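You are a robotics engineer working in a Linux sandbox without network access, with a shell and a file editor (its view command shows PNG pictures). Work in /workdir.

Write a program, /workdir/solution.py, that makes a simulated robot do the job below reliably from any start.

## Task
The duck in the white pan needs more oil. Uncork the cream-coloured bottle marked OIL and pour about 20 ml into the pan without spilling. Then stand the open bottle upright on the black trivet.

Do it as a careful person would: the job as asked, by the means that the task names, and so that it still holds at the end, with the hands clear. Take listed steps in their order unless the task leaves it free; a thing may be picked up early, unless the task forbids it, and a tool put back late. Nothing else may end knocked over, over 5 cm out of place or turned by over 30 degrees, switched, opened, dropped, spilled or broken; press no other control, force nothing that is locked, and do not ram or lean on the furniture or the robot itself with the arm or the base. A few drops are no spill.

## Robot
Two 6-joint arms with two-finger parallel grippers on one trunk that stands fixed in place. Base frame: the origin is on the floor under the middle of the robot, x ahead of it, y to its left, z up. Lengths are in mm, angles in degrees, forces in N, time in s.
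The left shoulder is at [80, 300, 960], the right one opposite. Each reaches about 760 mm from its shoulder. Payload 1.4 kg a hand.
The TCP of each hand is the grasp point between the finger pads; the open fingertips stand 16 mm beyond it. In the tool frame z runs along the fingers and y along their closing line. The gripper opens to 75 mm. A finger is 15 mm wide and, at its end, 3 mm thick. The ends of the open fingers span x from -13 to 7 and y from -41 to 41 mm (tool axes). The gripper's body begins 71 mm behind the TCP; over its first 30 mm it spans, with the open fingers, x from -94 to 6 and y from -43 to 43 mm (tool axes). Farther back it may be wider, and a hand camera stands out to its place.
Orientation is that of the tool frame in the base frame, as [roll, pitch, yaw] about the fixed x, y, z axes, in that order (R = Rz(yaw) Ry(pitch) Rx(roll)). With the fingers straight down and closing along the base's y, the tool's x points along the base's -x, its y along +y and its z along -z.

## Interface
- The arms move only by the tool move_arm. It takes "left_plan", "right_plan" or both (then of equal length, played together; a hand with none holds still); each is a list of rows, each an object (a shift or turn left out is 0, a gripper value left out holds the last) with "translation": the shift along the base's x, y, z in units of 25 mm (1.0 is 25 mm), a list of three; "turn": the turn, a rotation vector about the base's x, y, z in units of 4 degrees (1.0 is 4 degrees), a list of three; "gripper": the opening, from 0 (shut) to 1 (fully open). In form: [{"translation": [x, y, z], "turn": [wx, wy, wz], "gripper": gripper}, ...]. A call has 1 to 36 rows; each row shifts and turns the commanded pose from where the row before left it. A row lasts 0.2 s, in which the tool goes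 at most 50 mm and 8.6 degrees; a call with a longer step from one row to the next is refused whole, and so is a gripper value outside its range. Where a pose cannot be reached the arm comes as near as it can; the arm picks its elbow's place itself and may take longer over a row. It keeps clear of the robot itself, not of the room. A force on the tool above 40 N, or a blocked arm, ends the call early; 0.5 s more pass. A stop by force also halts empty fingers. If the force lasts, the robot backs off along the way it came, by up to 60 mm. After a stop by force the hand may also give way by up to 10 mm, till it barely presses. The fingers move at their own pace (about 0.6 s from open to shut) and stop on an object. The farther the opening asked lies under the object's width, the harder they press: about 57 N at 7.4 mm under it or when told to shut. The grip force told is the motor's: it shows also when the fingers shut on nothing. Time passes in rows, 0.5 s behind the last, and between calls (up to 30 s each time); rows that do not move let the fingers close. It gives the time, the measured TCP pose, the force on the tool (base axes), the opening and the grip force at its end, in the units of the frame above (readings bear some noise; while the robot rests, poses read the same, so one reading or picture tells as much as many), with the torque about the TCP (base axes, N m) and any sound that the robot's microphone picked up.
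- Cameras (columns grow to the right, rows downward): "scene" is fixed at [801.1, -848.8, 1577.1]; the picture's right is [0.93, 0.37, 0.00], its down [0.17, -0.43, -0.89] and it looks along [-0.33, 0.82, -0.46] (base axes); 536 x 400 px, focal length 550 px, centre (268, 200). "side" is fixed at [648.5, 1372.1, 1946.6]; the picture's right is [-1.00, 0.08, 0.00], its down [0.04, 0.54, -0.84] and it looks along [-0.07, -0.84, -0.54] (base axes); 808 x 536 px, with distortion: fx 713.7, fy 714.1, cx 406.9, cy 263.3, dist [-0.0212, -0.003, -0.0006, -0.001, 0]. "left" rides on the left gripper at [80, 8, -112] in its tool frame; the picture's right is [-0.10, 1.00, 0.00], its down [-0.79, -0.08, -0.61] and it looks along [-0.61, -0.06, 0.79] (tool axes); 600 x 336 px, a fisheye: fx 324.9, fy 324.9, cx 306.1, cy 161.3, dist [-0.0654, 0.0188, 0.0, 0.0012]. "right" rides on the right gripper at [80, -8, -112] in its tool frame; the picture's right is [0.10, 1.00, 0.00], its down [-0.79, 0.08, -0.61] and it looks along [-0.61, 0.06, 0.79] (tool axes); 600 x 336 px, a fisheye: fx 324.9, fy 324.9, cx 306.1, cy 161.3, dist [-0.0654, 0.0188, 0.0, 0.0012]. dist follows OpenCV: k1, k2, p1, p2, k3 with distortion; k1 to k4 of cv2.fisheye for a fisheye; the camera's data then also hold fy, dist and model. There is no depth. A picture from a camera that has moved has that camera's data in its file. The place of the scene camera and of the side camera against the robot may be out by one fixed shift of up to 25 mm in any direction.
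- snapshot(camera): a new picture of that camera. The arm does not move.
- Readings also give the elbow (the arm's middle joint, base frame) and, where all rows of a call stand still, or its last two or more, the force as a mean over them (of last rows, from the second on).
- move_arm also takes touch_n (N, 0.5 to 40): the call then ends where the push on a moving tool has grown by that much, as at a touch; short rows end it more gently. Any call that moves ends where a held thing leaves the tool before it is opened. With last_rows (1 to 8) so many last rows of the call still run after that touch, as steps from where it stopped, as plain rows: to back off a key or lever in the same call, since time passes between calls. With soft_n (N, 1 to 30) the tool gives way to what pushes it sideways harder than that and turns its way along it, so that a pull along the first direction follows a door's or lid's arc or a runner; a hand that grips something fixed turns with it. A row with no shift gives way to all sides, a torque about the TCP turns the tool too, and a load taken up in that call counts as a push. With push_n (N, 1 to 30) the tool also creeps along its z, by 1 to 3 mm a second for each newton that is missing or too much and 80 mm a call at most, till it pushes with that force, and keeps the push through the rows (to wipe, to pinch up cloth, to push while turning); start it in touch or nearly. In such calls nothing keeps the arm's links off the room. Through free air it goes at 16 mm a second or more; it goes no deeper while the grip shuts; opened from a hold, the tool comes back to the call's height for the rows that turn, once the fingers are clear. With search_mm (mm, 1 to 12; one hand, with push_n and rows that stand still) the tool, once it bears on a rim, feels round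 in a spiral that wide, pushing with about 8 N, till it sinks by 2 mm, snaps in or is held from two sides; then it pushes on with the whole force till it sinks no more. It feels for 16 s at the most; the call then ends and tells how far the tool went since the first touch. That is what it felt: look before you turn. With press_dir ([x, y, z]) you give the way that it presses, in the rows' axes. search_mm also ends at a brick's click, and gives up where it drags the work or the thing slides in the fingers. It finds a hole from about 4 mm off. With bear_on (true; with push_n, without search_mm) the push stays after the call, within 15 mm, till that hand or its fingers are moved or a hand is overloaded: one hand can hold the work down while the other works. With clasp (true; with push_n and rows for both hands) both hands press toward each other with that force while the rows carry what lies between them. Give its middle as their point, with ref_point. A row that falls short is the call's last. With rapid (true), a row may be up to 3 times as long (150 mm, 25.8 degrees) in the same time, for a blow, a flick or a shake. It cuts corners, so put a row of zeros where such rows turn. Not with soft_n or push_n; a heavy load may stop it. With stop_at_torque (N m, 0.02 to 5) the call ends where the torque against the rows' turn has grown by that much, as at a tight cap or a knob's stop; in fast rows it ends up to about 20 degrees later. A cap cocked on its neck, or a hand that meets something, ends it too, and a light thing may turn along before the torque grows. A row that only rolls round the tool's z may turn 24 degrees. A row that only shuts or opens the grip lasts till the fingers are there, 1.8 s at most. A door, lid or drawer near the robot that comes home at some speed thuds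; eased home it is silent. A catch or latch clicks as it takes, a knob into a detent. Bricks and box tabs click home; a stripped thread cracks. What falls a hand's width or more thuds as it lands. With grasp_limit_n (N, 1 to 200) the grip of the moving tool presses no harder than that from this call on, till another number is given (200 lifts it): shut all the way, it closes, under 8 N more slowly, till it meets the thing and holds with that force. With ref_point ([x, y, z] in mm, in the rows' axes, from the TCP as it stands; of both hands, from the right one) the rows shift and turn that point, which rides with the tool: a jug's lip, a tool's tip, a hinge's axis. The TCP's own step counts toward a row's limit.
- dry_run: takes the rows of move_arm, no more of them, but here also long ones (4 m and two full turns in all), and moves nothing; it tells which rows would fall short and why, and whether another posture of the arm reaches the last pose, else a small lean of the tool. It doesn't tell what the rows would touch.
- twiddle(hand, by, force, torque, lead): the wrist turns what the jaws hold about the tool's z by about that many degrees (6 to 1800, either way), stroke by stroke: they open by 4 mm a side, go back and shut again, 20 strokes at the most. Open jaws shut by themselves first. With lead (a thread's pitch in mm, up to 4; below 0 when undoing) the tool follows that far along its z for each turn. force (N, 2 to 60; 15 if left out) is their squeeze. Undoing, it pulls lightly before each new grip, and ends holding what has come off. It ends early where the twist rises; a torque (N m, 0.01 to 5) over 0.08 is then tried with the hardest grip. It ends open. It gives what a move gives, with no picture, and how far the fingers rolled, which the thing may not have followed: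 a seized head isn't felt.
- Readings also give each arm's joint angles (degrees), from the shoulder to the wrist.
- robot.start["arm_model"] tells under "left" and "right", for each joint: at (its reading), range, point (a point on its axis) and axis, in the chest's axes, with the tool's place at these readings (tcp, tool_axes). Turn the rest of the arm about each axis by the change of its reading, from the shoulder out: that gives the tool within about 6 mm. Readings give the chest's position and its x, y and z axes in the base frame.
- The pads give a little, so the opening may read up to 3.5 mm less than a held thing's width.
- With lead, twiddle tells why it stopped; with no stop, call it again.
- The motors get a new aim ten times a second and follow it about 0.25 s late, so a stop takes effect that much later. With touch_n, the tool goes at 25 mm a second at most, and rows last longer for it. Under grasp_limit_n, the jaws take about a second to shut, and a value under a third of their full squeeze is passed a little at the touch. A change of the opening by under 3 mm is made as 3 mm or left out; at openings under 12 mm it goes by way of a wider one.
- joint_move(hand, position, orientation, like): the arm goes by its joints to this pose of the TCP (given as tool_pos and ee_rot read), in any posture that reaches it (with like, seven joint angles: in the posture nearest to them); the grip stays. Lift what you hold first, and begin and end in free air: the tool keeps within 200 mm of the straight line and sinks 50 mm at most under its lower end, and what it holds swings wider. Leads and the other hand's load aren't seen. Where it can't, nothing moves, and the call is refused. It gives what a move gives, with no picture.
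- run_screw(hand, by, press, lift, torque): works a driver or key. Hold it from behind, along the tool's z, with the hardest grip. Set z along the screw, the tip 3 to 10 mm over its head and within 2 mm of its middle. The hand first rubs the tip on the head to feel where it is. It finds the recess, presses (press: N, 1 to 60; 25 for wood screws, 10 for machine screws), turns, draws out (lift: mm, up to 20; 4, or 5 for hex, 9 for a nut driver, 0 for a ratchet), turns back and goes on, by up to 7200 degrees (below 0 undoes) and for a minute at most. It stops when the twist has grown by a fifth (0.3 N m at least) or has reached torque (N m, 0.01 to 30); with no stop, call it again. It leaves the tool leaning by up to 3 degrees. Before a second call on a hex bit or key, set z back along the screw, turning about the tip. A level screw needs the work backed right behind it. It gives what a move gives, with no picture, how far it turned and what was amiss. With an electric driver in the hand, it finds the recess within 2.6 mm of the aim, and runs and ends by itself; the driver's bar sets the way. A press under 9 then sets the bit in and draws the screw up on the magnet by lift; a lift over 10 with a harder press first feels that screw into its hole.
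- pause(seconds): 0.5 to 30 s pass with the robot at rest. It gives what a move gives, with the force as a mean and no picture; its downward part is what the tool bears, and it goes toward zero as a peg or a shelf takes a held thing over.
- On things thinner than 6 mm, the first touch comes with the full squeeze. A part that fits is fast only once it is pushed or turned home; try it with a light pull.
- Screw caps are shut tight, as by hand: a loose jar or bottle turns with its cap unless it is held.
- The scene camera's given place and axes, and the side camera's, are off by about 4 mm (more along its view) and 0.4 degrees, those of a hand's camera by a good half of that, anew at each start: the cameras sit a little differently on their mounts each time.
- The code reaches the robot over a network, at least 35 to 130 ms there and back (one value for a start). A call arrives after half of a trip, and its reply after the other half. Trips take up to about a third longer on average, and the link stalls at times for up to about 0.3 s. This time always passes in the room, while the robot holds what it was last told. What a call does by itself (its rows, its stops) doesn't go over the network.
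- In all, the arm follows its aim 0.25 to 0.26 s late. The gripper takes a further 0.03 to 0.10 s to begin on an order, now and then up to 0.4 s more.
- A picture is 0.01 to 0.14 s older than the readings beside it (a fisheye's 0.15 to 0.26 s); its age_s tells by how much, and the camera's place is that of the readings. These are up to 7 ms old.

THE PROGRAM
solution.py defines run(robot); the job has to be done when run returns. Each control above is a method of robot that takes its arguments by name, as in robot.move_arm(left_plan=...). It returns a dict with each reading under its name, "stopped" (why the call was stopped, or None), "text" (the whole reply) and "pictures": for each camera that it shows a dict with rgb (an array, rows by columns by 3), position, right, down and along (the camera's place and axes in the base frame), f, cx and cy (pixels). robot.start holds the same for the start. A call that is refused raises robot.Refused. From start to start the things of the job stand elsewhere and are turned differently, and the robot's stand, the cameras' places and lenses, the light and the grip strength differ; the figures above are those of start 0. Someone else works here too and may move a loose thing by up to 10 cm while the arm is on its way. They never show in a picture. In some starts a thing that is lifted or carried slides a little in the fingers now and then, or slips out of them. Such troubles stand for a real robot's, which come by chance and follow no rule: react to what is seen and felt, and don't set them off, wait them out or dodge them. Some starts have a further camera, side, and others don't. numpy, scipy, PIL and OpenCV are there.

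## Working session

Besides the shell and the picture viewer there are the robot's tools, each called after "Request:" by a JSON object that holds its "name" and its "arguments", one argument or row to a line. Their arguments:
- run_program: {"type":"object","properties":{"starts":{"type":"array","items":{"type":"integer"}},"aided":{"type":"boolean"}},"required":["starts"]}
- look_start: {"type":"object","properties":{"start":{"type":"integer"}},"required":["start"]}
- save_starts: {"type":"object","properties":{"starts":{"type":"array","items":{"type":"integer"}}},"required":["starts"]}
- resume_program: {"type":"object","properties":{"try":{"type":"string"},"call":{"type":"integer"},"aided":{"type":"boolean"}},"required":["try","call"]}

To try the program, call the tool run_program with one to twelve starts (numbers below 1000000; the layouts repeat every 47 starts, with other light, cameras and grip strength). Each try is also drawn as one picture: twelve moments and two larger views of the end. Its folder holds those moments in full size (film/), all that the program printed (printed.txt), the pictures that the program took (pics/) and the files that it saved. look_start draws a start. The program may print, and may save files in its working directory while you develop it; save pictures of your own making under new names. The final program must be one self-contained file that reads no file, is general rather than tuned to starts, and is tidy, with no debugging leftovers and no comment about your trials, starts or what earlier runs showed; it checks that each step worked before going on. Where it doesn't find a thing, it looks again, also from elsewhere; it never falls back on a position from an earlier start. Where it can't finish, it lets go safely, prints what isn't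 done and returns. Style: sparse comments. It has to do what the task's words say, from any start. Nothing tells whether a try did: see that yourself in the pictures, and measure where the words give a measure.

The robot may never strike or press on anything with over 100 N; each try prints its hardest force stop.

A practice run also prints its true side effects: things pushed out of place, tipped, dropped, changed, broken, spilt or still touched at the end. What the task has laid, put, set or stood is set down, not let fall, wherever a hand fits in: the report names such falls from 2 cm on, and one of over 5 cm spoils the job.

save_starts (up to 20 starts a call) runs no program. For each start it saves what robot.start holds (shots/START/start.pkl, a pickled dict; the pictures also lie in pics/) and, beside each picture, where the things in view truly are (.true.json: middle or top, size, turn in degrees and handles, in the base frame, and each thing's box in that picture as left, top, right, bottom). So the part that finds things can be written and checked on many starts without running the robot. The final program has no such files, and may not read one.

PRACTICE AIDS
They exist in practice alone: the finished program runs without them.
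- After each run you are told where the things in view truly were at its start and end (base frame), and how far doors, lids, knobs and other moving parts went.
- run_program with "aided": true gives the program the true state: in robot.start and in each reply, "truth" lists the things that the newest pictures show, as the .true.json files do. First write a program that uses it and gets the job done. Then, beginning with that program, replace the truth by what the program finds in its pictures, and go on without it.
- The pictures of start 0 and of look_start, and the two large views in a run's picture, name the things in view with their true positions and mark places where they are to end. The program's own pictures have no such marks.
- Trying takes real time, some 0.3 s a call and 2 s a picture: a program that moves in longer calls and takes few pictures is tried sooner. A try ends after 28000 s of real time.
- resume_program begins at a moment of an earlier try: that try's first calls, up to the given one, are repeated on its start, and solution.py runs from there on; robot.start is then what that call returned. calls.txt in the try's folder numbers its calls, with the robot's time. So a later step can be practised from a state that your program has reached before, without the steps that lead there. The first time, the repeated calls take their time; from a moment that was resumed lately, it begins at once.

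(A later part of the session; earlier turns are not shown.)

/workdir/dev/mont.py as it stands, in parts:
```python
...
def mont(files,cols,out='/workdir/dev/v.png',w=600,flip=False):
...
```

View /workdir/dev/v.png

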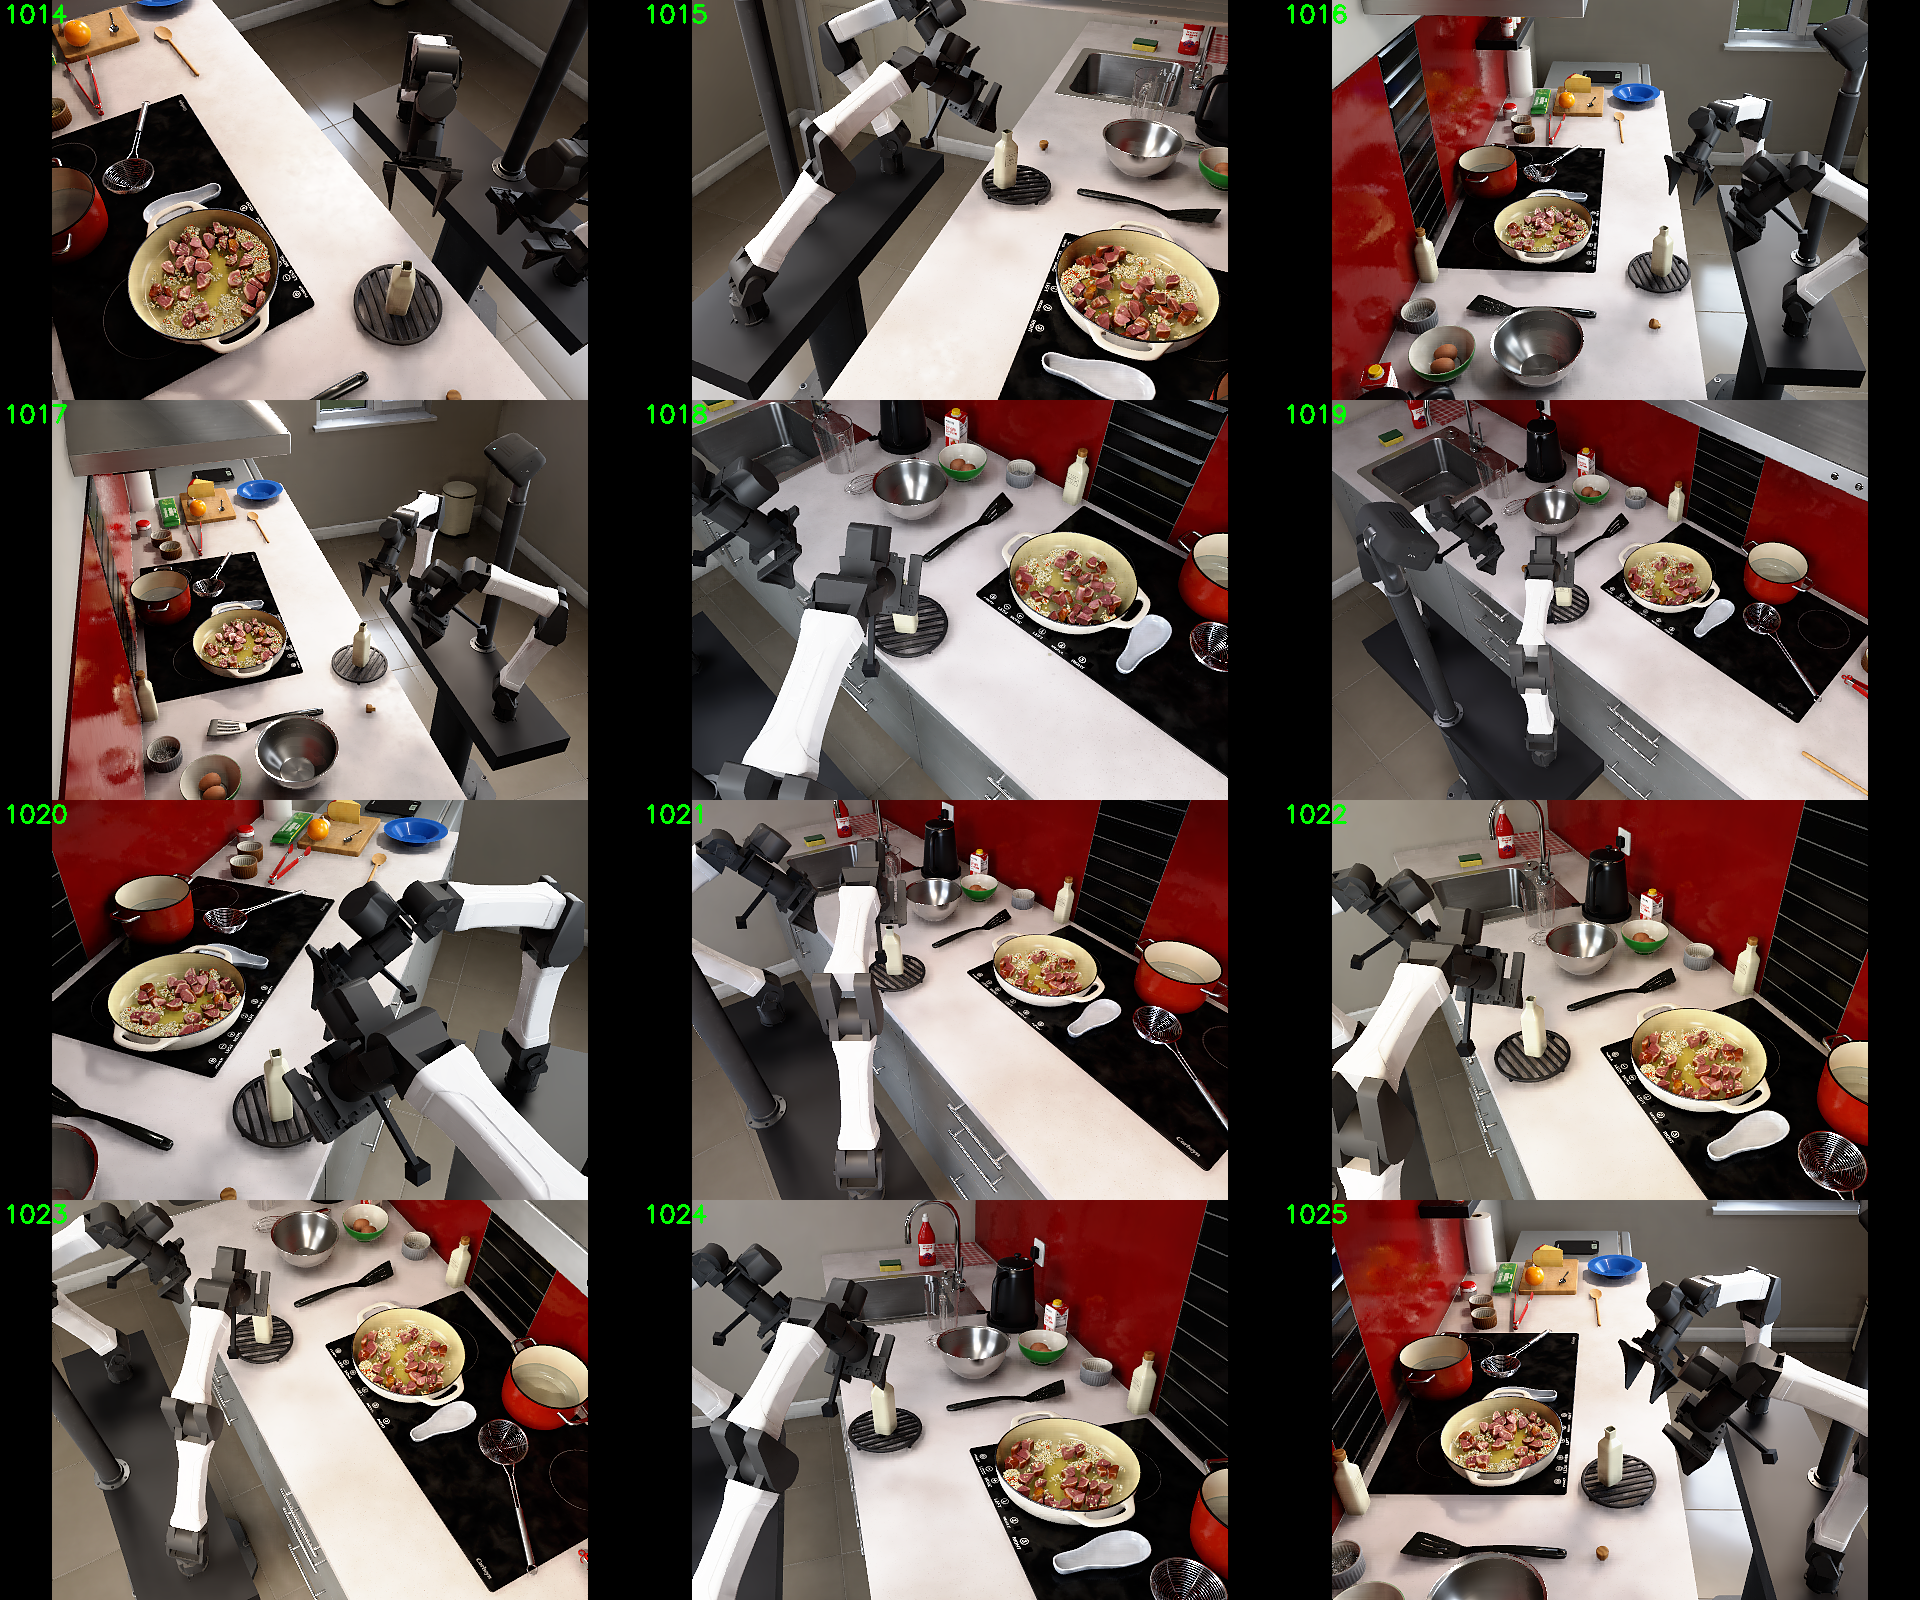

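```bash
cd /workdir && grep -v snapshot runs/077_start1019/calls.txt | grep -B2 -A1 pause | awk '/^[0-9]/{printf "%s:%s%s ",$1,$2,substr($4,1,1)} /^--/{printf "| "}'; echo; for d in runs/05[0-9]*/log.txt runs/04*/log.txt; do grep -H '   !' $d | grep -v 'pop\|left the tool' | sed 's/\[.*//' | cut -c1-170; done | sed 's/runs.//; s/.log.txt: *[0-9.]* *!//' | uniq -c | tail -30
```

```text
233:190.8m 234:192.0m 235:193.6p 241:195.5m | 259:201.8m 260:203.0m 261:204.6p 267:206.5m | 421:287.5m 422:288.7m 423:290.3p 429:292.3m | 459:302.5m 460:303.7m 461:305.3p 467:307.2m | 479:311.6m 480:312.8m 481:314.4p 487:316.3m | 541:334.1m 542:335.4m 543:336.9p 549:338.9m | 585:350.9m 586:352.4m 587:354.0p 593:356.0m | 623:366.2m 624:367.4m 625:369.0p 631:370.9m | 655:379.2m 656:380.5m 657:382.1p 663:384.0m | 681:389.8m 682:390.8m 688:392.9p 689:396.7m 
      1 055_start237 None 
      1 055_start239 None 
      2 055_start242 None 
      1 055_start246 None 
      1 055_start254 None 
      1 056_start290 None 
      1 056_start303 None 
      6 056_start307 None 
      3 056_start309 None 
      1 057_start292 None 
      2 057_start307 None 
      1 057_start333 stopped in row 8 (left hand): the force on the tool passed its limit at 40 N (the readings are from after the stop); the commanded p
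      1 057_start333 None 
      1 057_start336 None 
      1 057_start350 None 
      1 057_start355 None 
      1 041_start10 stopped in row 2 (right hand): the arm was blocked; the commanded pose is now the measured one 
      7 041_start19 None 
      3 041_start20 None 
      2 042_start10 stopped in row 2 (right hand): the arm was blocked; the commanded pose is now the measured one 
      1 042_start10 None 
      2 042_start19 None 
      1 042_start20 None 
      1 046_start10 stopped in row 2 (right hand): the arm was blocked; the commanded pose is now the measured one 
      1 046_start10 None 
      4 046_start25 None 
      1 046_start4 stopped in row 7 (left hand): the force on the tool passed its limit at 40 N (the readings are from after the stop); the commanded pos
      1 047_start27 None 
      1 047_start32 stopped in row 6 (left hand): the force on the tool passed its limit at 40 N (the readings are from after the stop); the commanded po
      1 048_start37 stopped in row 7 (left hand): the force on the tool passed its limit at 40 N (the readings are from after the stop); the commanded po
```

```bash
cd /workdir && cat > solution.py <<'E'
import numpy as np
from scipy.spatial.transform import Rotation as Ro
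def show(x):
    print(x['t'],x['stopped'],x['right_tool_pos'],x['right_ee_rot'],x['right_contact_force'],x['right_joint angles'],[t['centre'] for t in x.get('truth') or [] if t['name']=='oil bottle'])
def run(robot):
    x=robot.start; show(x)
    for i in range(4):
        z=Ro.from_euler('xyz',x['right_ee_rot'],degrees=True).as_matrix()[:,2]
        x=robot.move_arm(right_plan=[{'turn':(-0.5*z/4).tolist()},{'translation':[0,0,0]}]); show(x)
        if x['stopped']: print(x['text'][:400])
        robot.snapshot(camera='right')
    for c in ('scene','side','left'):
        try: show(dict(x,truth=robot.snapshot(camera=c)['truth']))
        except Exception as e: print(c,e)
E
cd dev; python - <<'E'
from lib import *
F=sorted(glob.glob('/workdir/runs/077_start1019/film/*.png')); print([os.path.basename(f) for f in F])
ims=[]
for f in F[5:11]:
    im=cv2.resize(cv2.imread(f)[90:290,220:500],None,fx=2,fy=2,interpolation=cv2.INTER_CUBIC); cv2.putText(im,os.path.basename(f),(3,22),0,0.7,(0,255,0),2); ims.append(im)
mont(ims,3,w=480)
E
```

```text
['00_0s.png', '01_18s.png', '02_53s.png', '03_76s.png', '04_92s.png', '05_130s.png', '06_155s.png', '07_216s.png', '08_243s.png', '09_288s.png', '10_397s.png', '11_418s.png']
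```

Request:
{"name": "resume_program", "arguments": {
  "try": "077_start1019",
  "call": 227,
  "aided": true
}}

```text
start 1019: the program ran to its end; ended at 194 s after 11 calls; force stops 0; side effects: oil tipped; oil is still touched; picture: runs/078_start1019/film.png
truly, at the start (base frame, mm): oil bottle middle [437.0, -170.0, 976.0], turned -99.0 degrees; shallow casserole pan middle [770.0, -160.0, 934.0], turned -90.0 degrees; trivet top [459.0, 35.0, 918.0], turned 96.0 degrees; trivet middle [459.0, 35.0, 909.0], turned 96.0 degrees; cork stopper middle [437.0, -170.0, 1055.0], turned -99.0 degrees; top drawer unit drawer middle [640.0, 300.0, 777.0], slid to 0.0 (shut 0.0, open 635.0); steel mixing bowl middle [715.0, 350.0, 950.0], turned -90.0 degrees; right zone key middle [624.0, -300.0, 905.0], slid to -0.0 (shut 0.0, open 2.0); middle zone key middle [624.0, -245.0, 905.0], slid to -0.0 (shut 0.0, open 2.0)
truly, at the end (base frame, mm): oil bottle middle [748.0, -248.0, 1026.0], turned -10.0 degrees; shallow casserole pan middle [770.0, -160.0, 934.0], turned -90.0 degrees; trivet top [459.0, 35.0, 918.0], turned 96.0 degrees; duck piece middle [760.0, -249.0, 925.0], turned -90.0 degrees; duck piece middle [728.0, -244.0, 922.0], turned -90.0 degrees; duck piece middle [704.0, -258.0, 924.0], turned -90.0 degrees; duck piece middle [761.0, -220.0, 918.0], turned -90.0 degrees; duck piece middle [720.0, -268.0, 921.0], turned -90.0 degrees; duck piece middle [704.0, -220.0, 920.0], turned -90.0 degrees; duck piece middle [774.0, -274.0, 924.0], turned -90.0 degrees; duck piece middle [792.0, -250.0, 919.0], turned -90.0 degrees; duck piece middle [788.0, -205.0, 924.0], turned -90.0 degrees; duck piece middle [765.0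, -192.0, 922.0], turned -90.0 degrees; duck piece middle [680.0, -240.0, 921.0], turned -90.0 degrees; duck piece middle [690.0, -204.0, 923.0], turned -90.0 degrees; duck piece middle [806.0, -218.0, 923.0], turned -90.0 degrees
truly, parts that move: top drawer unit drawer slides from 0 (shut) to 635 (open) mm: 0 at the start, 0 to 0 on the way, 0 at the end; right zone key slides from 0 (shut) to 2 (open) mm: -0 at the start, -0 to -0 on the way, -0 at the end; middle zone key slides from 0 (shut) to 2 (open) mm: -0 at the start, -0 to -0 on the way, -0 at the end; left zone key slides from 0 (shut) to 2 (open) mm: -0 at the start, -0 to -0 on the way, -0 at the end; plus key slides from 0 (shut) to 2 (open) mm: -0 at the start, -0 to -0 on the way, -0 at the end; minus key slides from 0 (shut) to 2 (open) mm: -0 at the start, -0 to -0 on the way, -0 at the end; hob power key slides from 0 (shut) to 2 (open) mm: -0 at the start, -0 to -0 on the way, -0 at the end
188.4 None [729.6, -239.4, 1089.8] [-100.7, 2.6, -87.3] [8.8, 1.3, 0.1] [10.7, 40.0, 0.0, 69.5, -8.7, 97.4, -86.0] [[753.0, -249.0, 1049.0]]
189.9 stopped in row 2 (right hand): the arm was blocked; the commanded pose is now the measured one [727.0, -239.0, 1069.8] [-104.5, 2.4, -87.4] [0.3, 0.1, -1.3] [10.8, 40.4, 0.0, 69.9, -5.8, 97.3, -85.6] [[748.0, -249.0, 1030.0]]
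t: 189.9
left_tool_pos: [299.9, 176.5, 1115.8]
left_ee_rot: [-179.8, 32.5, 152.7]
left_contact_force: [-1.3, -1.4, -0.7]
left_wrist_torque: [-0.05, 0.02, 0.03]
left_finger_gap: 75.0
left_grasp_force: 0.2
left_joint angles: [27.1, -13.4, 0.0, 87.4, 73.5, 89.7, -0.2]
left_elbow: [23.0, 318.9, 1216.7]
right_tool_pos: [727.0, -239.0, 1069.8]
right_ee_rot: [-104.5, 2.4, -87.4]
right_contact_force: [0.3
191.0 None [726.5, -238.8, 1065.4] [-104.9, 2.3, -87.4] [-8.0, -2.0, -2.5] [10.8, 40.5, 0.0, 70.5, -6.0, 97.3, -85.7] [[747.0, -249.0, 1026.0]]
192.1 None [726.8, -238.7, 1066.1] [-104.9, 1.9, -87.0] [5.0, 0.6, -0.6] [10.7, 40.4, 0.0, 70.5, -6.0, 96.9, -86.2] [[748.0, -248.0, 1026.0]]
193.2 None [726.9, -238.3, 1065.9] [-104.9, 1.4, -86.9] [2.2, 0.7, -0.2] [10.8, 40.5, 0.0, 70.5, -6.0, 97.0, -86.6] [[748.0, -248.0, 1026.0]]
193.2 None [726.9, -238.3, 1065.9] [-104.9, 1.4, -86.9] [2.2, 0.7, -0.2] [10.8, 40.5, 0.0, 70.5, -6.0, 97.0, -86.6] [[748.0, -248.0, 1026.0]]
193.2 None [726.9, -238.3, 1065.9] [-104.9, 1.4, -86.9] [2.2, 0.7, -0.2] [10.8, 40.5, 0.0, 70.5, -6.0, 97.0, -86.6] [[748.0, -248.0, 1026.0]]
193.2 None [726.9, -238.3, 1065.9] [-104.9, 1.4, -86.9] [2.2, 0.7, -0.2] [10.8, 40.5, 0.0, 70.5, -6.0, 97.0, -86.6] [[748.0, -248.0, 1026.0]]
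```

View /workdir/dev/v.png

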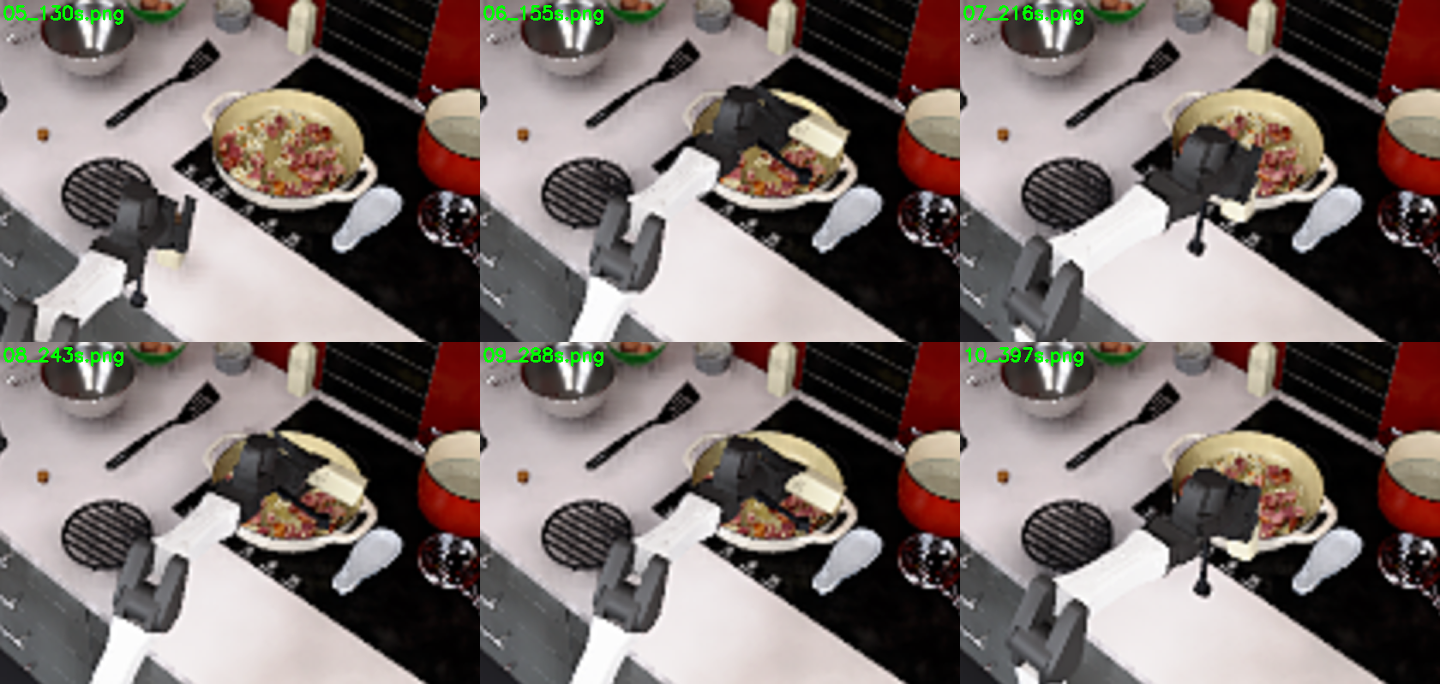

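```bash
cd /workdir && cat > solution.py <<'E'
import numpy as np, time
from scipy.spatial.transform import Rotation as Ro
def show(x):
    print(x['t'],x['stopped'],x['right_tool_pos'],x['right_ee_rot'],x['right_joint angles'][-1])
def run(robot):
    x=robot.start; show(x)
    def roll(x,a,n=0):
        z=Ro.from_euler('xyz',x['right_ee_rot'],degrees=True).as_matrix()[:,2]
        x=robot.move_arm(right_plan=[{'turn':(-a*z/4).tolist()}]+[{'translation':[0,0,0]}]*n); show(x); return x
    for i in range(7):
        x=roll(x,0.5); time.sleep(0.8)
        if i in (0,6): show(robot.pause(seconds=0.5))
    x=roll(x,-4.5); show(robot.pause(seconds=0.5))
    x=roll(x,4.5); show(robot.pause(seconds=0.5))
    x=roll(x,-0.5,1)
E
```

```text
(no output)
```

Request:
{"name": "resume_program", "arguments": {
  "try": "077_start1019",
  "call": 227
}}

```text
start 1019: the program ran to its end; ended at 207 s after 14 calls; force stops 0; side effects: oil tipped; oil is still touched; picture: runs/079_start1019/film.png
truly, at the start (base frame, mm): oil bottle middle [437.0, -170.0, 976.0], turned -99.0 degrees; shallow casserole pan middle [770.0, -160.0, 934.0], turned -90.0 degrees; trivet top [459.0, 35.0, 918.0], turned 96.0 degrees; trivet middle [459.0, 35.0, 909.0], turned 96.0 degrees; cork stopper middle [437.0, -170.0, 1055.0], turned -99.0 degrees; top drawer unit drawer middle [640.0, 300.0, 777.0], slid to 0.0 (shut 0.0, open 635.0); steel mixing bowl middle [715.0, 350.0, 950.0], turned -90.0 degrees; right zone key middle [624.0, -300.0, 905.0], slid to -0.0 (shut 0.0, open 2.0); middle zone key middle [624.0, -245.0, 905.0], slid to -0.0 (shut 0.0, open 2.0)
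truly, at the end (base frame, mm): oil bottle middle [748.0, -247.0, 1021.0], turned -6.0 degrees; shallow casserole pan middle [770.0, -160.0, 934.0], turned -90.0 degrees; trivet top [459.0, 35.0, 918.0], turned 96.0 degrees; duck piece middle [760.0, -249.0, 925.0], turned -90.0 degrees; duck piece middle [728.0, -244.0, 922.0], turned -90.0 degrees; duck piece middle [704.0, -258.0, 924.0], turned -90.0 degrees; duck piece middle [761.0, -220.0, 918.0], turned -90.0 degrees; duck piece middle [720.0, -268.0, 921.0], turned -90.0 degrees; duck piece middle [704.0, -220.0, 920.0], turned -90.0 degrees; duck piece middle [774.0, -274.0, 924.0], turned -90.0 degrees; duck piece middle [792.0, -250.0, 919.0], turned -90.0 degrees; duck piece middle [788.0, -205.0, 924.0], turned -90.0 degrees; duck piece middle [765.0, -192.0, 922.0], turned -90.0 degrees; duck piece middle [690.0, -204.0, 923.0], turned -90.0 degrees; duck piece middle [680.0, -240.0, 921.0], turned -90.0 degrees; duck piece middle [806.0, -218.0, 923.0], turned -90.0 degrees
truly, parts that move: top drawer unit drawer slides from 0 (shut) to 635 (open) mm: 0 at the start, 0 to 0 on the way, 0 at the end; right zone key slides from 0 (shut) to 2 (open) mm: -0 at the start, -0 to -0 on the way, -0 at the end; middle zone key slides from 0 (shut) to 2 (open) mm: -0 at the start, -0 to -0 on the way, -0 at the end
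188.4 None [729.6, -239.4, 1089.8] [-100.7, 2.6, -87.3] -86.0
189.7 stopped in row 1 (right hand): the arm was blocked; the commanded pose is now the measured one [727.1, -239.0, 1069.8] [-104.5, 2.4, -87.4] -85.6
191.6 None [727.0, -239.1, 1069.6] [-104.5, 2.4, -87.4] -85.6
192.4 None [726.8, -239.2, 1068.2] [-104.6, 2.3, -87.4] -85.7
194.0 None [727.0, -238.7, 1067.2] [-104.9, 1.6, -87.0] -86.4
195.6 None [726.8, -238.7, 1065.6] [-105.0, 1.3, -86.9] -86.7
197.2 None [726.8, -238.5, 1065.8] [-105.1, 1.0, -86.8] -87.0
198.9 None [726.9, -239.5, 1065.8] [-105.1, 0.5, -86.7] -87.5
200.5 None [727.2, -238.5, 1065.0] [-105.2, 0.2, -86.2] -88.0
202.4 None [727.1, -238.5, 1064.7] [-105.2, 0.2, -86.3] -88.0
203.2 None [725.9, -237.1, 1060.6] [-105.8, 3.4, -87.3] -84.5
204.3 None [726.1, -237.5, 1060.5] [-105.8, 3.4, -87.3] -84.5
205.1 None [727.7, -239.5, 1063.9] [-105.3, -0.1, -86.3] -88.2
206.2 None [727.8, -238.0, 1063.2] [-105.3, -0.1, -86.3] -88.2
207.2 None [727.5, -238.5, 1061.8] [-105.4, 0.1, -86.2] -88.1
```

```bash
cd /workdir/runs; grep -B14 -m1 'was blocked' 046_start10/log.txt | grep 'right [0-9]\|blocked' | cut -c1-190; python - <<'E'
import glob,re,os
for d in sorted(glob.glob('/workdir/runs/05[1-3]*')):
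    L=open(d+'/log.txt').read()
    if '> dose' not in L: continue
    m=re.findall(r'right 2/\d+ .*\] \[(.*?)\]\n',L[L.index('> dose'):])
    if m: print(m[-1].split(),end=' ')
E
```

```text
 141.3      right 2/0 [ 746.5  -87.7 1055.9] head 14 pitch 10.4 gap 42.6 F [4.2, 1.1, -1.5] q [ 22.  55.  50.  -5.  98. -81.] 
 143.3      right 2/0 [ 746.5  -87.5 1056.1] head 14 pitch 10.4 gap 42.6 F [3.7, 0.9, -1.0] q [ 22.  55.  50.  -5.  98. -82.] 
 145.2      right 2/0 [ 746.4  -87.6 1049.3] head 15 pitch 11.1 gap 42.6 F [0.6, 0.7, -2.7] q [ 22.  55.  51.  -5.  98. -82.] 
 147.1      right 2/0 [ 746.3  -87.1 1049.7] head 15 pitch 11.1 gap 42.6 F [3.2, 1.3, -1.3] q [ 22.  55.  51.  -5.  98. -83.] 
 149.0      right 2/0 [ 746.2  -87.1 1049.6] head 15 pitch 11.2 gap 42.6 F [2.6, 1.5, -1.5] q [ 22.  55.  51.  -5.  98. -83.] 
 150.9      right 2/0 [ 746.5  -86.2 1050.7] head 15 pitch 11.1 gap 42.6 F [11.3, 3.4, -1.0] q [ 23.  55.  51.  -5.  98. -84.] 
 152.8      right 2/0 [ 746.7  -87.2 1047.8] head 15 pitch 11.3 gap 42.6 F [7.6, 3.7, -0.8] q [ 22.  55.  52.  -5.  98. -84.] 
 155.2    ! stopped in row 2 (right hand): the arm was blocked; the commanded pose is now the measured one ['stopped in row 2 (right hand): the arm was blocked; the commanded pose is now the
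['4.', '3.', '20.'] ['7.', '4.', '26.'] ['7.', '5.', '27.'] ['5.', '6.', '23.'] ['7.', '5.', '28.'] ['11.', '3.', '27.'] ['3.', '5.', '23.'] ['0.', '-1.', '35.'] ['7.', '4.', '19.'] ['1.', '-2.', '39.'] ['8.', '4.', '20.'] ['2.', '1.', '23.'] ['1.', '-1.', '24.'] ['1.', '-0.', '24.'] ['4.', '1.', '24.'] ['2.', '1.', '23.'] ['3.', '-1.', '23.'] ['4.', '3.', '15.'] ['2.', '-0.', '24.'] ['3.', '7.', '25.'] ['3.', '5.', '18.'] ['0.', '-3.', '43.'] ['-0.', '-1.', '40.'] ['4.', '4.', '17.'] ['1.', '-1.', '31.'] ['-1.', '-0.', '41.'] ['-1.', '-3.', '40.'] ['-1.', '-3.', '41.'] ['6.', '5.', '21.'] 
```

```bash
cd /workdir && cat dev/p_dump.py && md5sum dev/solution_077.py && cat build.sh && ls runs | tail -30
```

```text
import numpy as np
from scipy.spatial.transform import Rotation as Ro
def run(robot):
    S={'x':robot.start}
    def axes(): return Ro.from_euler('xyz',S['x']['right_ee_rot'],degrees=True).as_matrix()
    def move(shift=(0,0,0),turn=(0,0,0),n=2):
        row={'translation':(np.array(shift)/25/n).tolist(),'turn':(np.array(turn)/4/n).tolist()}
        S['x']=x=robot.move_arm(right_plan=[row]*n+[{'translation':[0,0,0]}])
        if x['stopped']: print(x['stopped'])
    p=lambda:np.array(S['x']['right_tool_pos'])
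    move((0,0,max(0,1130-p()[2])),n=3)
    move(np.array([500,-230,1120])-p(),n=12)
    move(turn=-85*axes()[:,2],n=14); move((0,0,1010-p()[2]),n=5)
    for i in range(3): move(turn=-15*axes()[:,2],n=8)
    S['x']=robot.pause(seconds=7); print(S['x']['right_finger_gap'],p())
    move((0,0,100),n=4); move(turn=130*axes()[:,2],n=20)
4594d0bb85f4fca473b2e0b5569ad78b  dev/solution_077.py
#!/bin/bash
cd /workdir; cat parts/*.py "$@" > solution.py; python -c "exec(open('solution.py').read())"
072_start43
073_start42
074_start42
075_start44
076_start193
076_start207
076_start210
076_start236
076_start295
076_start297
076_start312
076_start330
076_start355
076_start44
076_start58
076_start68
077_start1014
077_start1015
077_start1016
077_start1017
077_start1018
077_start1019
077_start1020
077_start1021
077_start1022
077_start1023
077_start1024
077_start1025
078_start1019
079_start1019
```

```bash
cd /workdir && cp dev/p_dump.py solution.py && echo ok
```

```text
ok
```

Request:
{"name": "resume_program", "arguments": {
  "try": "077_start1019",
  "call": 124
}}

```text
start 1019: the program ran to its end; ended at 177 s after 10 calls; force stops 0; side effects: spilled 78 ml or g; oil is still touched; something was spilt; picture: runs/080_start1019/film.png
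truly, at the start (base frame, mm): oil bottle middle [437.0, -170.0, 976.0], turned -99.0 degrees; shallow casserole pan middle [770.0, -160.0, 934.0], turned -90.0 degrees; trivet top [459.0, 35.0, 918.0], turned 96.0 degrees; trivet middle [459.0, 35.0, 909.0], turned 96.0 degrees; cork stopper middle [437.0, -170.0, 1055.0], turned -99.0 degrees; top drawer unit drawer middle [640.0, 300.0, 777.0], slid to 0.0 (shut 0.0, open 635.0); steel mixing bowl middle [715.0, 350.0, 950.0], turned -90.0 degrees; right zone key middle [624.0, -300.0, 905.0], slid to -0.0 (shut 0.0, open 2.0); middle zone key middle [624.0, -245.0, 905.0], slid to -0.0 (shut 0.0, open 2.0)
truly, at the end (base frame, mm): oil bottle middle [509.0, -231.0, 1075.0], turned -94.0 degrees; shallow casserole pan middle [770.0, -160.0, 934.0], turned -90.0 degrees; trivet top [459.0, 35.0, 918.0], turned 96.0 degrees; middle zone key middle [624.0, -245.0, 905.0], slid to -0.0 (shut 0.0, open 2.0); left zone key middle [624.0, -190.0, 905.0], slid to -0.0 (shut 0.0, open 2.0); right zone key middle [624.0, -300.0, 905.0], slid to -0.0 (shut 0.0, open 2.0); duck piece middle [665.0, -186.0, 921.0], turned -90.0 degrees; duck piece middle [680.0, -240.0, 921.0], turned -90.0 degrees; plus key middle [624.0, -125.0, 905.0], slid to -0.0 (shut 0.0, open 2.0); duck piece middle [690.0, -204.0, 923.0], turned -90.0 degrees; duck piece middle [685.0, -157.0, 919.0], turned -90.0 degrees; duck piece middle [704.0, -258.0, 924.0], turned -90.0 degrees; duck piece middle [704.0, -220.0, 920.0], turned -90.0 degrees; minus key middle [624.0, -85.0, 905.0], slid to -0.0 (shut 0.0, open 2.0); duck piece middle [668.0, -96.0, 924.0], turned -90.0 degrees; duck piece middle [709.0, -173.0, 918.0], turned -90.0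 degrees
truly, parts that move: top drawer unit drawer slides from 0 (shut) to 635 (open) mm: 0 at the start, 0 to 0 on the way, 0 at the end; right zone key slides from 0 (shut) to 2 (open) mm: -0 at the start, -0 to -0 on the way, -0 at the end; middle zone key slides from 0 (shut) to 2 (open) mm: -0 at the start, -0 to -0 on the way, -0 at the end; left zone key slides from 0 (shut) to 2 (open) mm: -0 at the start, -0 to -0 on the way, -0 at the end; plus key slides from 0 (shut) to 2 (open) mm: -0 at the start, -0 to -0 on the way, -0 at the end; minus key slides from 0 (shut) to 2 (open) mm: -0 at the start, -0 to -0 on the way, -0 at the end; hob power key slides from 0 (shut) to 2 (open) mm: -0 at the start, -0 to -0 on the way, -0 at the end
48.6 [ 500.6 -230.2 1014.3]
```

Request:
{"name": "resume_program", "arguments": {
  "try": "077_start1019",
  "call": 689
}}

```text
start 1019: the program ran to its end; ended at 426 s after 10 calls; force stops 0; side effects: spilled 55 ml or g; oil is still touched; something was spilt; picture: runs/081_start1019/film.png
truly, at the start (base frame, mm): oil bottle middle [437.0, -170.0, 976.0], turned -99.0 degrees; shallow casserole pan middle [770.0, -160.0, 934.0], turned -90.0 degrees; trivet top [459.0, 35.0, 918.0], turned 96.0 degrees; trivet middle [459.0, 35.0, 909.0], turned 96.0 degrees; cork stopper middle [437.0, -170.0, 1055.0], turned -99.0 degrees; top drawer unit drawer middle [640.0, 300.0, 777.0], slid to 0.0 (shut 0.0, open 635.0); steel mixing bowl middle [715.0, 350.0, 950.0], turned -90.0 degrees; right zone key middle [624.0, -300.0, 905.0], slid to -0.0 (shut 0.0, open 2.0); middle zone key middle [624.0, -245.0, 905.0], slid to -0.0 (shut 0.0, open 2.0)
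truly, at the end (base frame, mm): oil bottle middle [506.0, -228.0, 1083.0], turned -88.0 degrees; shallow casserole pan middle [770.0, -160.0, 934.0], turned -90.0 degrees; trivet top [459.0, 35.0, 918.0], turned 96.0 degrees; middle zone key middle [624.0, -245.0, 905.0], slid to -0.0 (shut 0.0, open 2.0); left zone key middle [624.0, -190.0, 905.0], slid to -0.0 (shut 0.0, open 2.0); right zone key middle [624.0, -300.0, 905.0], slid to -0.0 (shut 0.0, open 2.0); duck piece middle [665.0, -186.0, 921.0], turned -90.0 degrees; duck piece middle [680.0, -240.0, 921.0], turned -90.0 degrees; plus key middle [624.0, -125.0, 905.0], slid to -0.0 (shut 0.0, open 2.0); duck piece middle [690.0, -204.0, 923.0], turned -90.0 degrees; duck piece middle [704.0, -258.0, 924.0], turned -90.0 degrees; minus key middle [624.0, -85.0, 905.0], slid to -0.0 (shut 0.0, open 2.0); duck piece middle [704.0, -220.0, 920.0], turned -90.0 degrees; duck piece middle [709.0, -173.0, 918.0], turned -90.0 degrees; cork stopper middle [477.0, 242.0, 913.0], turned 83.0 degrees; duck piece middle [720.0, -268.0, 921.0], turned -90.0 degrees
truly, parts that move: top drawer unit drawer slides from 0 (shut) to 635 (open) mm: 0 at the start, 0 to 0 on the way, 0 at the end; right zone key slides from 0 (shut) to 2 (open) mm: -0 at the start, -0 to -0 on the way, -0 at the end; middle zone key slides from 0 (shut) to 2 (open) mm: -0 at the start, -0 to -0 on the way, -0 at the end; left zone key slides from 0 (shut) to 2 (open) mm: -0 at the start, -0 to -0 on the way, -0 at the end; plus key slides from 0 (shut) to 2 (open) mm: -0 at the start, -0 to -0 on the way, -0 at the end; minus key slides from 0 (shut) to 2 (open) mm: -0 at the start, -0 to -0 on the way, -0 at the end
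48.6 [ 497.6 -228.7 1016.7]
```

Request:
{"name": "resume_program", "arguments": {
  "try": "077_start1016",
  "call": 92
}}

```text
start 1016: the program ran to its end; ended at 162 s after 10 calls; force stops 0; side effects: spilled 94 ml or g; oil is still touched; something was spilt; picture: runs/082_start1016/film.png
truly, at the start (base frame, mm): oil bottle middle [566.0, -47.0, 976.0], turned -76.0 degrees; shallow casserole pan middle [770.0, -10.0, 934.0], turned -90.0 degrees; trivet top [419.0, 148.0, 918.0], turned -72.0 degrees; trivet middle [419.0, 148.0, 909.0], turned -72.0 degrees; cork stopper middle [566.0, -47.0, 1055.0], turned -76.0 degrees; slotted turner middle [758.0, 317.0, 916.0], turned -2.0 degrees; top drawer unit drawer middle [640.0, 450.0, 777.0], slid to 0.0 (shut 0.0, open 635.0)
truly, at the end (base frame, mm): oil bottle middle [497.0, -220.0, 1108.0], turned -76.0 degrees; shallow casserole pan middle [770.0, -10.0, 934.0], turned -90.0 degrees; trivet top [419.0, 148.0, 918.0], turned -72.0 degrees; right zone key middle [624.0, -150.0, 905.0], slid to -0.0 (shut 0.0, open 2.0); middle zone key middle [624.0, -95.0, 905.0], slid to -0.0 (shut 0.0, open 2.0); trivet middle [419.0, 148.0, 909.0], turned -72.0 degrees; cork stopper middle [438.0, 355.0, 911.0], turned 98.0 degrees; duck piece middle [680.0, -90.0, 921.0], turned -90.0 degrees; duck piece middle [704.0, -108.0, 924.0], turned -90.0 degrees; left zone key middle [624.0, -40.0, 905.0], slid to -0.0 (shut 0.0, open 2.0); duck piece middle [665.0, -36.0, 921.0], turned -90.0 degrees; duck piece middle [690.0, -54.0, 923.0], turned -90.0 degrees; duck piece middle [704.0, -70.0, 920.0], turned -90.0 degrees; spoon rest middle [743.0, -225.0, 915.0], turned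 -89.0 degrees; duck piece middle [728.0, -94.0, 922.0], turned -90.0 degrees; duck piece middle [685.0, -7.0, 919.0], turned -90.0 degrees
truly, parts that move: top drawer unit drawer slides from 0 (shut) to 635 (open) mm: 0 at the start, 0 to 0 on the way, 0 at the end; middle zone key slides from 0 (shut) to 2 (open) mm: -0 at the start, -0 to -0 on the way, -0 at the end; right zone key slides from 0 (shut) to 2 (open) mm: -0 at the start, -0 to -0 on the way, -0 at the end; left zone key slides from 0 (shut) to 2 (open) mm: -0 at the start, -0 to -0 on the way, -0 at the end; top pan drawer unit pan drawer slides from 0 (shut) to 635 (open) mm: 0 at the start, 0 to 0 on the way, 0 at the end
48.5 [ 499.7 -226.3 1022.9]
```

Request:
{"name": "resume_program", "arguments": {
  "try": "077_start1016",
  "call": 280
}}

```text
start 1016: the program ran to its end; ended at 241 s after 10 calls; force stops 0; side effects: spilled 69 ml or g; oil is still touched; something was spilt; picture: runs/083_start1016/film.png
truly, at the start (base frame, mm): oil bottle middle [566.0, -47.0, 976.0], turned -76.0 degrees; shallow casserole pan middle [770.0, -10.0, 934.0], turned -90.0 degrees; trivet top [419.0, 148.0, 918.0], turned -72.0 degrees; trivet middle [419.0, 148.0, 909.0], turned -72.0 degrees; cork stopper middle [566.0, -47.0, 1055.0], turned -76.0 degrees; slotted turner middle [758.0, 317.0, 916.0], turned -2.0 degrees; top drawer unit drawer middle [640.0, 450.0, 777.0], slid to 0.0 (shut 0.0, open 635.0)
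truly, at the end (base frame, mm): oil bottle middle [492.0, -225.0, 1098.0], turned -78.0 degrees; shallow casserole pan middle [770.0, -10.0, 934.0], turned -90.0 degrees; trivet top [419.0, 148.0, 918.0], turned -72.0 degrees; right zone key middle [624.0, -150.0, 905.0], slid to -0.0 (shut 0.0, open 2.0); middle zone key middle [624.0, -95.0, 905.0], slid to -0.0 (shut 0.0, open 2.0); trivet middle [419.0, 148.0, 909.0], turned -72.0 degrees; cork stopper middle [438.0, 355.0, 911.0], turned 98.0 degrees; duck piece middle [680.0, -90.0, 921.0], turned -90.0 degrees; duck piece middle [704.0, -108.0, 924.0], turned -90.0 degrees; left zone key middle [624.0, -40.0, 905.0], slid to -0.0 (shut 0.0, open 2.0); duck piece middle [665.0, -36.0, 921.0], turned -90.0 degrees; duck piece middle [690.0, -54.0, 923.0], turned -90.0 degrees; duck piece middle [704.0, -70.0, 920.0], turned -90.0 degrees; spoon rest middle [743.0, -225.0, 915.0], turned -89.0 degrees; duck piece middle [728.0, -94.0, 922.0], turned -90.0 degrees; duck piece middle [760.0, -99.0, 925.0], turned -90.0 degrees
truly, parts that move: top drawer unit drawer slides from 0 (shut) to 635 (open) mm: 0 at the start, 0 to 0 on the way, 0 at the end; middle zone key slides from 0 (shut) to 2 (open) mm: -0 at the start, -0 to -0 on the way, -0 at the end; right zone key slides from 0 (shut) to 2 (open) mm: -0 at the start, -0 to -0 on the way, -0 at the end; left zone key slides from 0 (shut) to 2 (open) mm: -0 at the start, -0 to -0 on the way, -0 at the end; top pan drawer unit pan drawer slides from 0 (shut) to 635 (open) mm: 0 at the start, 0 to 0 on the way, 0 at the end
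48.5 [ 494.7 -230.2 1016.6]
```

Request:
{"name": "resume_program", "arguments": {
  "try": "077_start1017",
  "call": 122
}}

```text
start 1017: the program ran to its end; ended at 187 s after 10 calls; force stops 0; side effects: spilled 77 ml or g; oil is still touched; something was spilt; picture: runs/084_start1017/film.png
truly, at the start (base frame, mm): oil bottle middle [386.0, -197.0, 976.0], turned 5.0 degrees; shallow casserole pan middle [770.0, -160.0, 934.0], turned -90.0 degrees; trivet top [421.0, 18.0, 918.0], turned -134.0 degrees; cork stopper middle [386.0, -197.0, 1055.0], turned 5.0 degrees; trivet middle [421.0, 18.0, 909.0], turned -134.0 degrees; top drawer unit drawer middle [640.0, 300.0, 777.0], slid to 0.0 (shut 0.0, open 635.0); steel mixing bowl middle [715.0, 350.0, 950.0], turned -90.0 degrees; right zone key middle [624.0, -300.0, 905.0], slid to -0.0 (shut 0.0, open 2.0)
truly, at the end (base frame, mm): oil bottle middle [506.0, -224.0, 1103.0], turned -1.0 degrees; shallow casserole pan middle [770.0, -160.0, 934.0], turned -90.0 degrees; trivet top [421.0, 18.0, 918.0], turned -134.0 degrees; middle zone key middle [624.0, -245.0, 905.0], slid to -0.0 (shut 0.0, open 2.0); left zone key middle [624.0, -190.0, 905.0], slid to -0.0 (shut 0.0, open 2.0); right zone key middle [624.0, -300.0, 905.0], slid to -0.0 (shut 0.0, open 2.0); duck piece middle [665.0, -186.0, 921.0], turned -90.0 degrees; cork stopper middle [457.0, 210.0, 912.0], turned -118.0 degrees; plus key middle [624.0, -125.0, 905.0], slid to -0.0 (shut 0.0, open 2.0); duck piece middle [680.0, -240.0, 921.0], turned -90.0 degrees; duck piece middle [690.0, -204.0, 923.0], turned -90.0 degrees; trivet middle [421.0, 18.0, 909.0], turned -134.0 degrees; duck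 piece middle [685.0, -157.0, 919.0], turned -90.0 degrees; minus key middle [624.0, -85.0, 905.0], slid to -0.0 (shut 0.0, open 2.0); duck piece middle [704.0, -258.0, 924.0], turned -90.0 degrees; duck piece middle [704.0, -220.0, 920.0], turned -90.0 degrees
truly, parts that move: top drawer unit drawer slides from 0 (shut) to 635 (open) mm: 0 at the start, 0 to 0 on the way, 0 at the end; right zone key slides from 0 (shut) to 2 (open) mm: -0 at the start, -0 to -0 on the way, -0 at the end; middle zone key slides from 0 (shut) to 2 (open) mm: -0 at the start, -0 to -0 on the way, -0 at the end; left zone key slides from 0 (shut) to 2 (open) mm: -0 at the start, -0 to -0 on the way, -0 at the end; plus key slides from 0 (shut) to 2 (open) mm: -0 at the start, -0 to -0 on the way, -0 at the end; minus key slides from 0 (shut) to 2 (open) mm: -0 at the start, -0 to -0 on the way, -0 at the end; hob power key slides from 0 (shut) to 2 (open) mm: -0 at the start, -0 to -0 on the way, -0 at the end
42.7 [ 501.4 -228.5 1014.7]
```

Request:
{"name": "resume_program", "arguments": {
  "try": "077_start1017",
  "call": 340
}}

```text
start 1017: the program ran to its end; ended at 261 s after 10 calls; force stops 0; side effects: spilled 55 ml or g; oil is still touched; something was spilt; picture: runs/085_start1017/film.png
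truly, at the start (base frame, mm): oil bottle middle [386.0, -197.0, 976.0], turned 5.0 degrees; shallow casserole pan middle [770.0, -160.0, 934.0], turned -90.0 degrees; trivet top [421.0, 18.0, 918.0], turned -134.0 degrees; cork stopper middle [386.0, -197.0, 1055.0], turned 5.0 degrees; trivet middle [421.0, 18.0, 909.0], turned -134.0 degrees; top drawer unit drawer middle [640.0, 300.0, 777.0], slid to 0.0 (shut 0.0, open 635.0); steel mixing bowl middle [715.0, 350.0, 950.0], turned -90.0 degrees; right zone key middle [624.0, -300.0, 905.0], slid to -0.0 (shut 0.0, open 2.0)
truly, at the end (base frame, mm): oil bottle middle [497.0, -225.0, 1103.0], turned -2.0 degrees; shallow casserole pan middle [770.0, -160.0, 934.0], turned -90.0 degrees; trivet top [421.0, 18.0, 918.0], turned -134.0 degrees; middle zone key middle [624.0, -245.0, 905.0], slid to -0.0 (shut 0.0, open 2.0); left zone key middle [624.0, -190.0, 905.0], slid to -0.0 (shut 0.0, open 2.0); right zone key middle [624.0, -300.0, 905.0], slid to -0.0 (shut 0.0, open 2.0); duck piece middle [665.0, -186.0, 921.0], turned -90.0 degrees; cork stopper middle [457.0, 210.0, 912.0], turned -118.0 degrees; plus key middle [624.0, -125.0, 905.0], slid to -0.0 (shut 0.0, open 2.0); duck piece middle [680.0, -240.0, 921.0], turned -90.0 degrees; trivet middle [421.0, 18.0, 909.0], turned -134.0 degrees; duck piece middle [690.0, -204.0, 923.0], turned -90.0 degrees; duck piece middle [685.0, -157.0, 919.0], turned -90.0 degrees; minus key middle [624.0, -85.0, 905.0], slid to -0.0 (shut 0.0, open 2.0); duck piece middle [704.0, -258.0, 924.0], turned -90.0 degrees; duck piece middle [704.0, -220.0, 920.0], turned -90.0 degrees
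truly, parts that move: top drawer unit drawer slides from 0 (shut) to 635 (open) mm: 0 at the start, 0 to 0 on the way, 0 at the end; right zone key slides from 0 (shut) to 2 (open) mm: -0 at the start, -0 to -0 on the way, -0 at the end; middle zone key slides from 0 (shut) to 2 (open) mm: -0 at the start, -0 to -0 on the way, -0 at the end; plus key slides from 0 (shut) to 2 (open) mm: -0 at the start, -0 to -0 on the way, -0 at the end; minus key slides from 0 (shut) to 2 (open) mm: -0 at the start, -0 to -0 on the way, -0 at the end; left zone key slides from 0 (shut) to 2 (open) mm: -0 at the start, -0 to -0 on the way, -0 at the end
42.5 [ 495.6 -229.6 1011.8]
```

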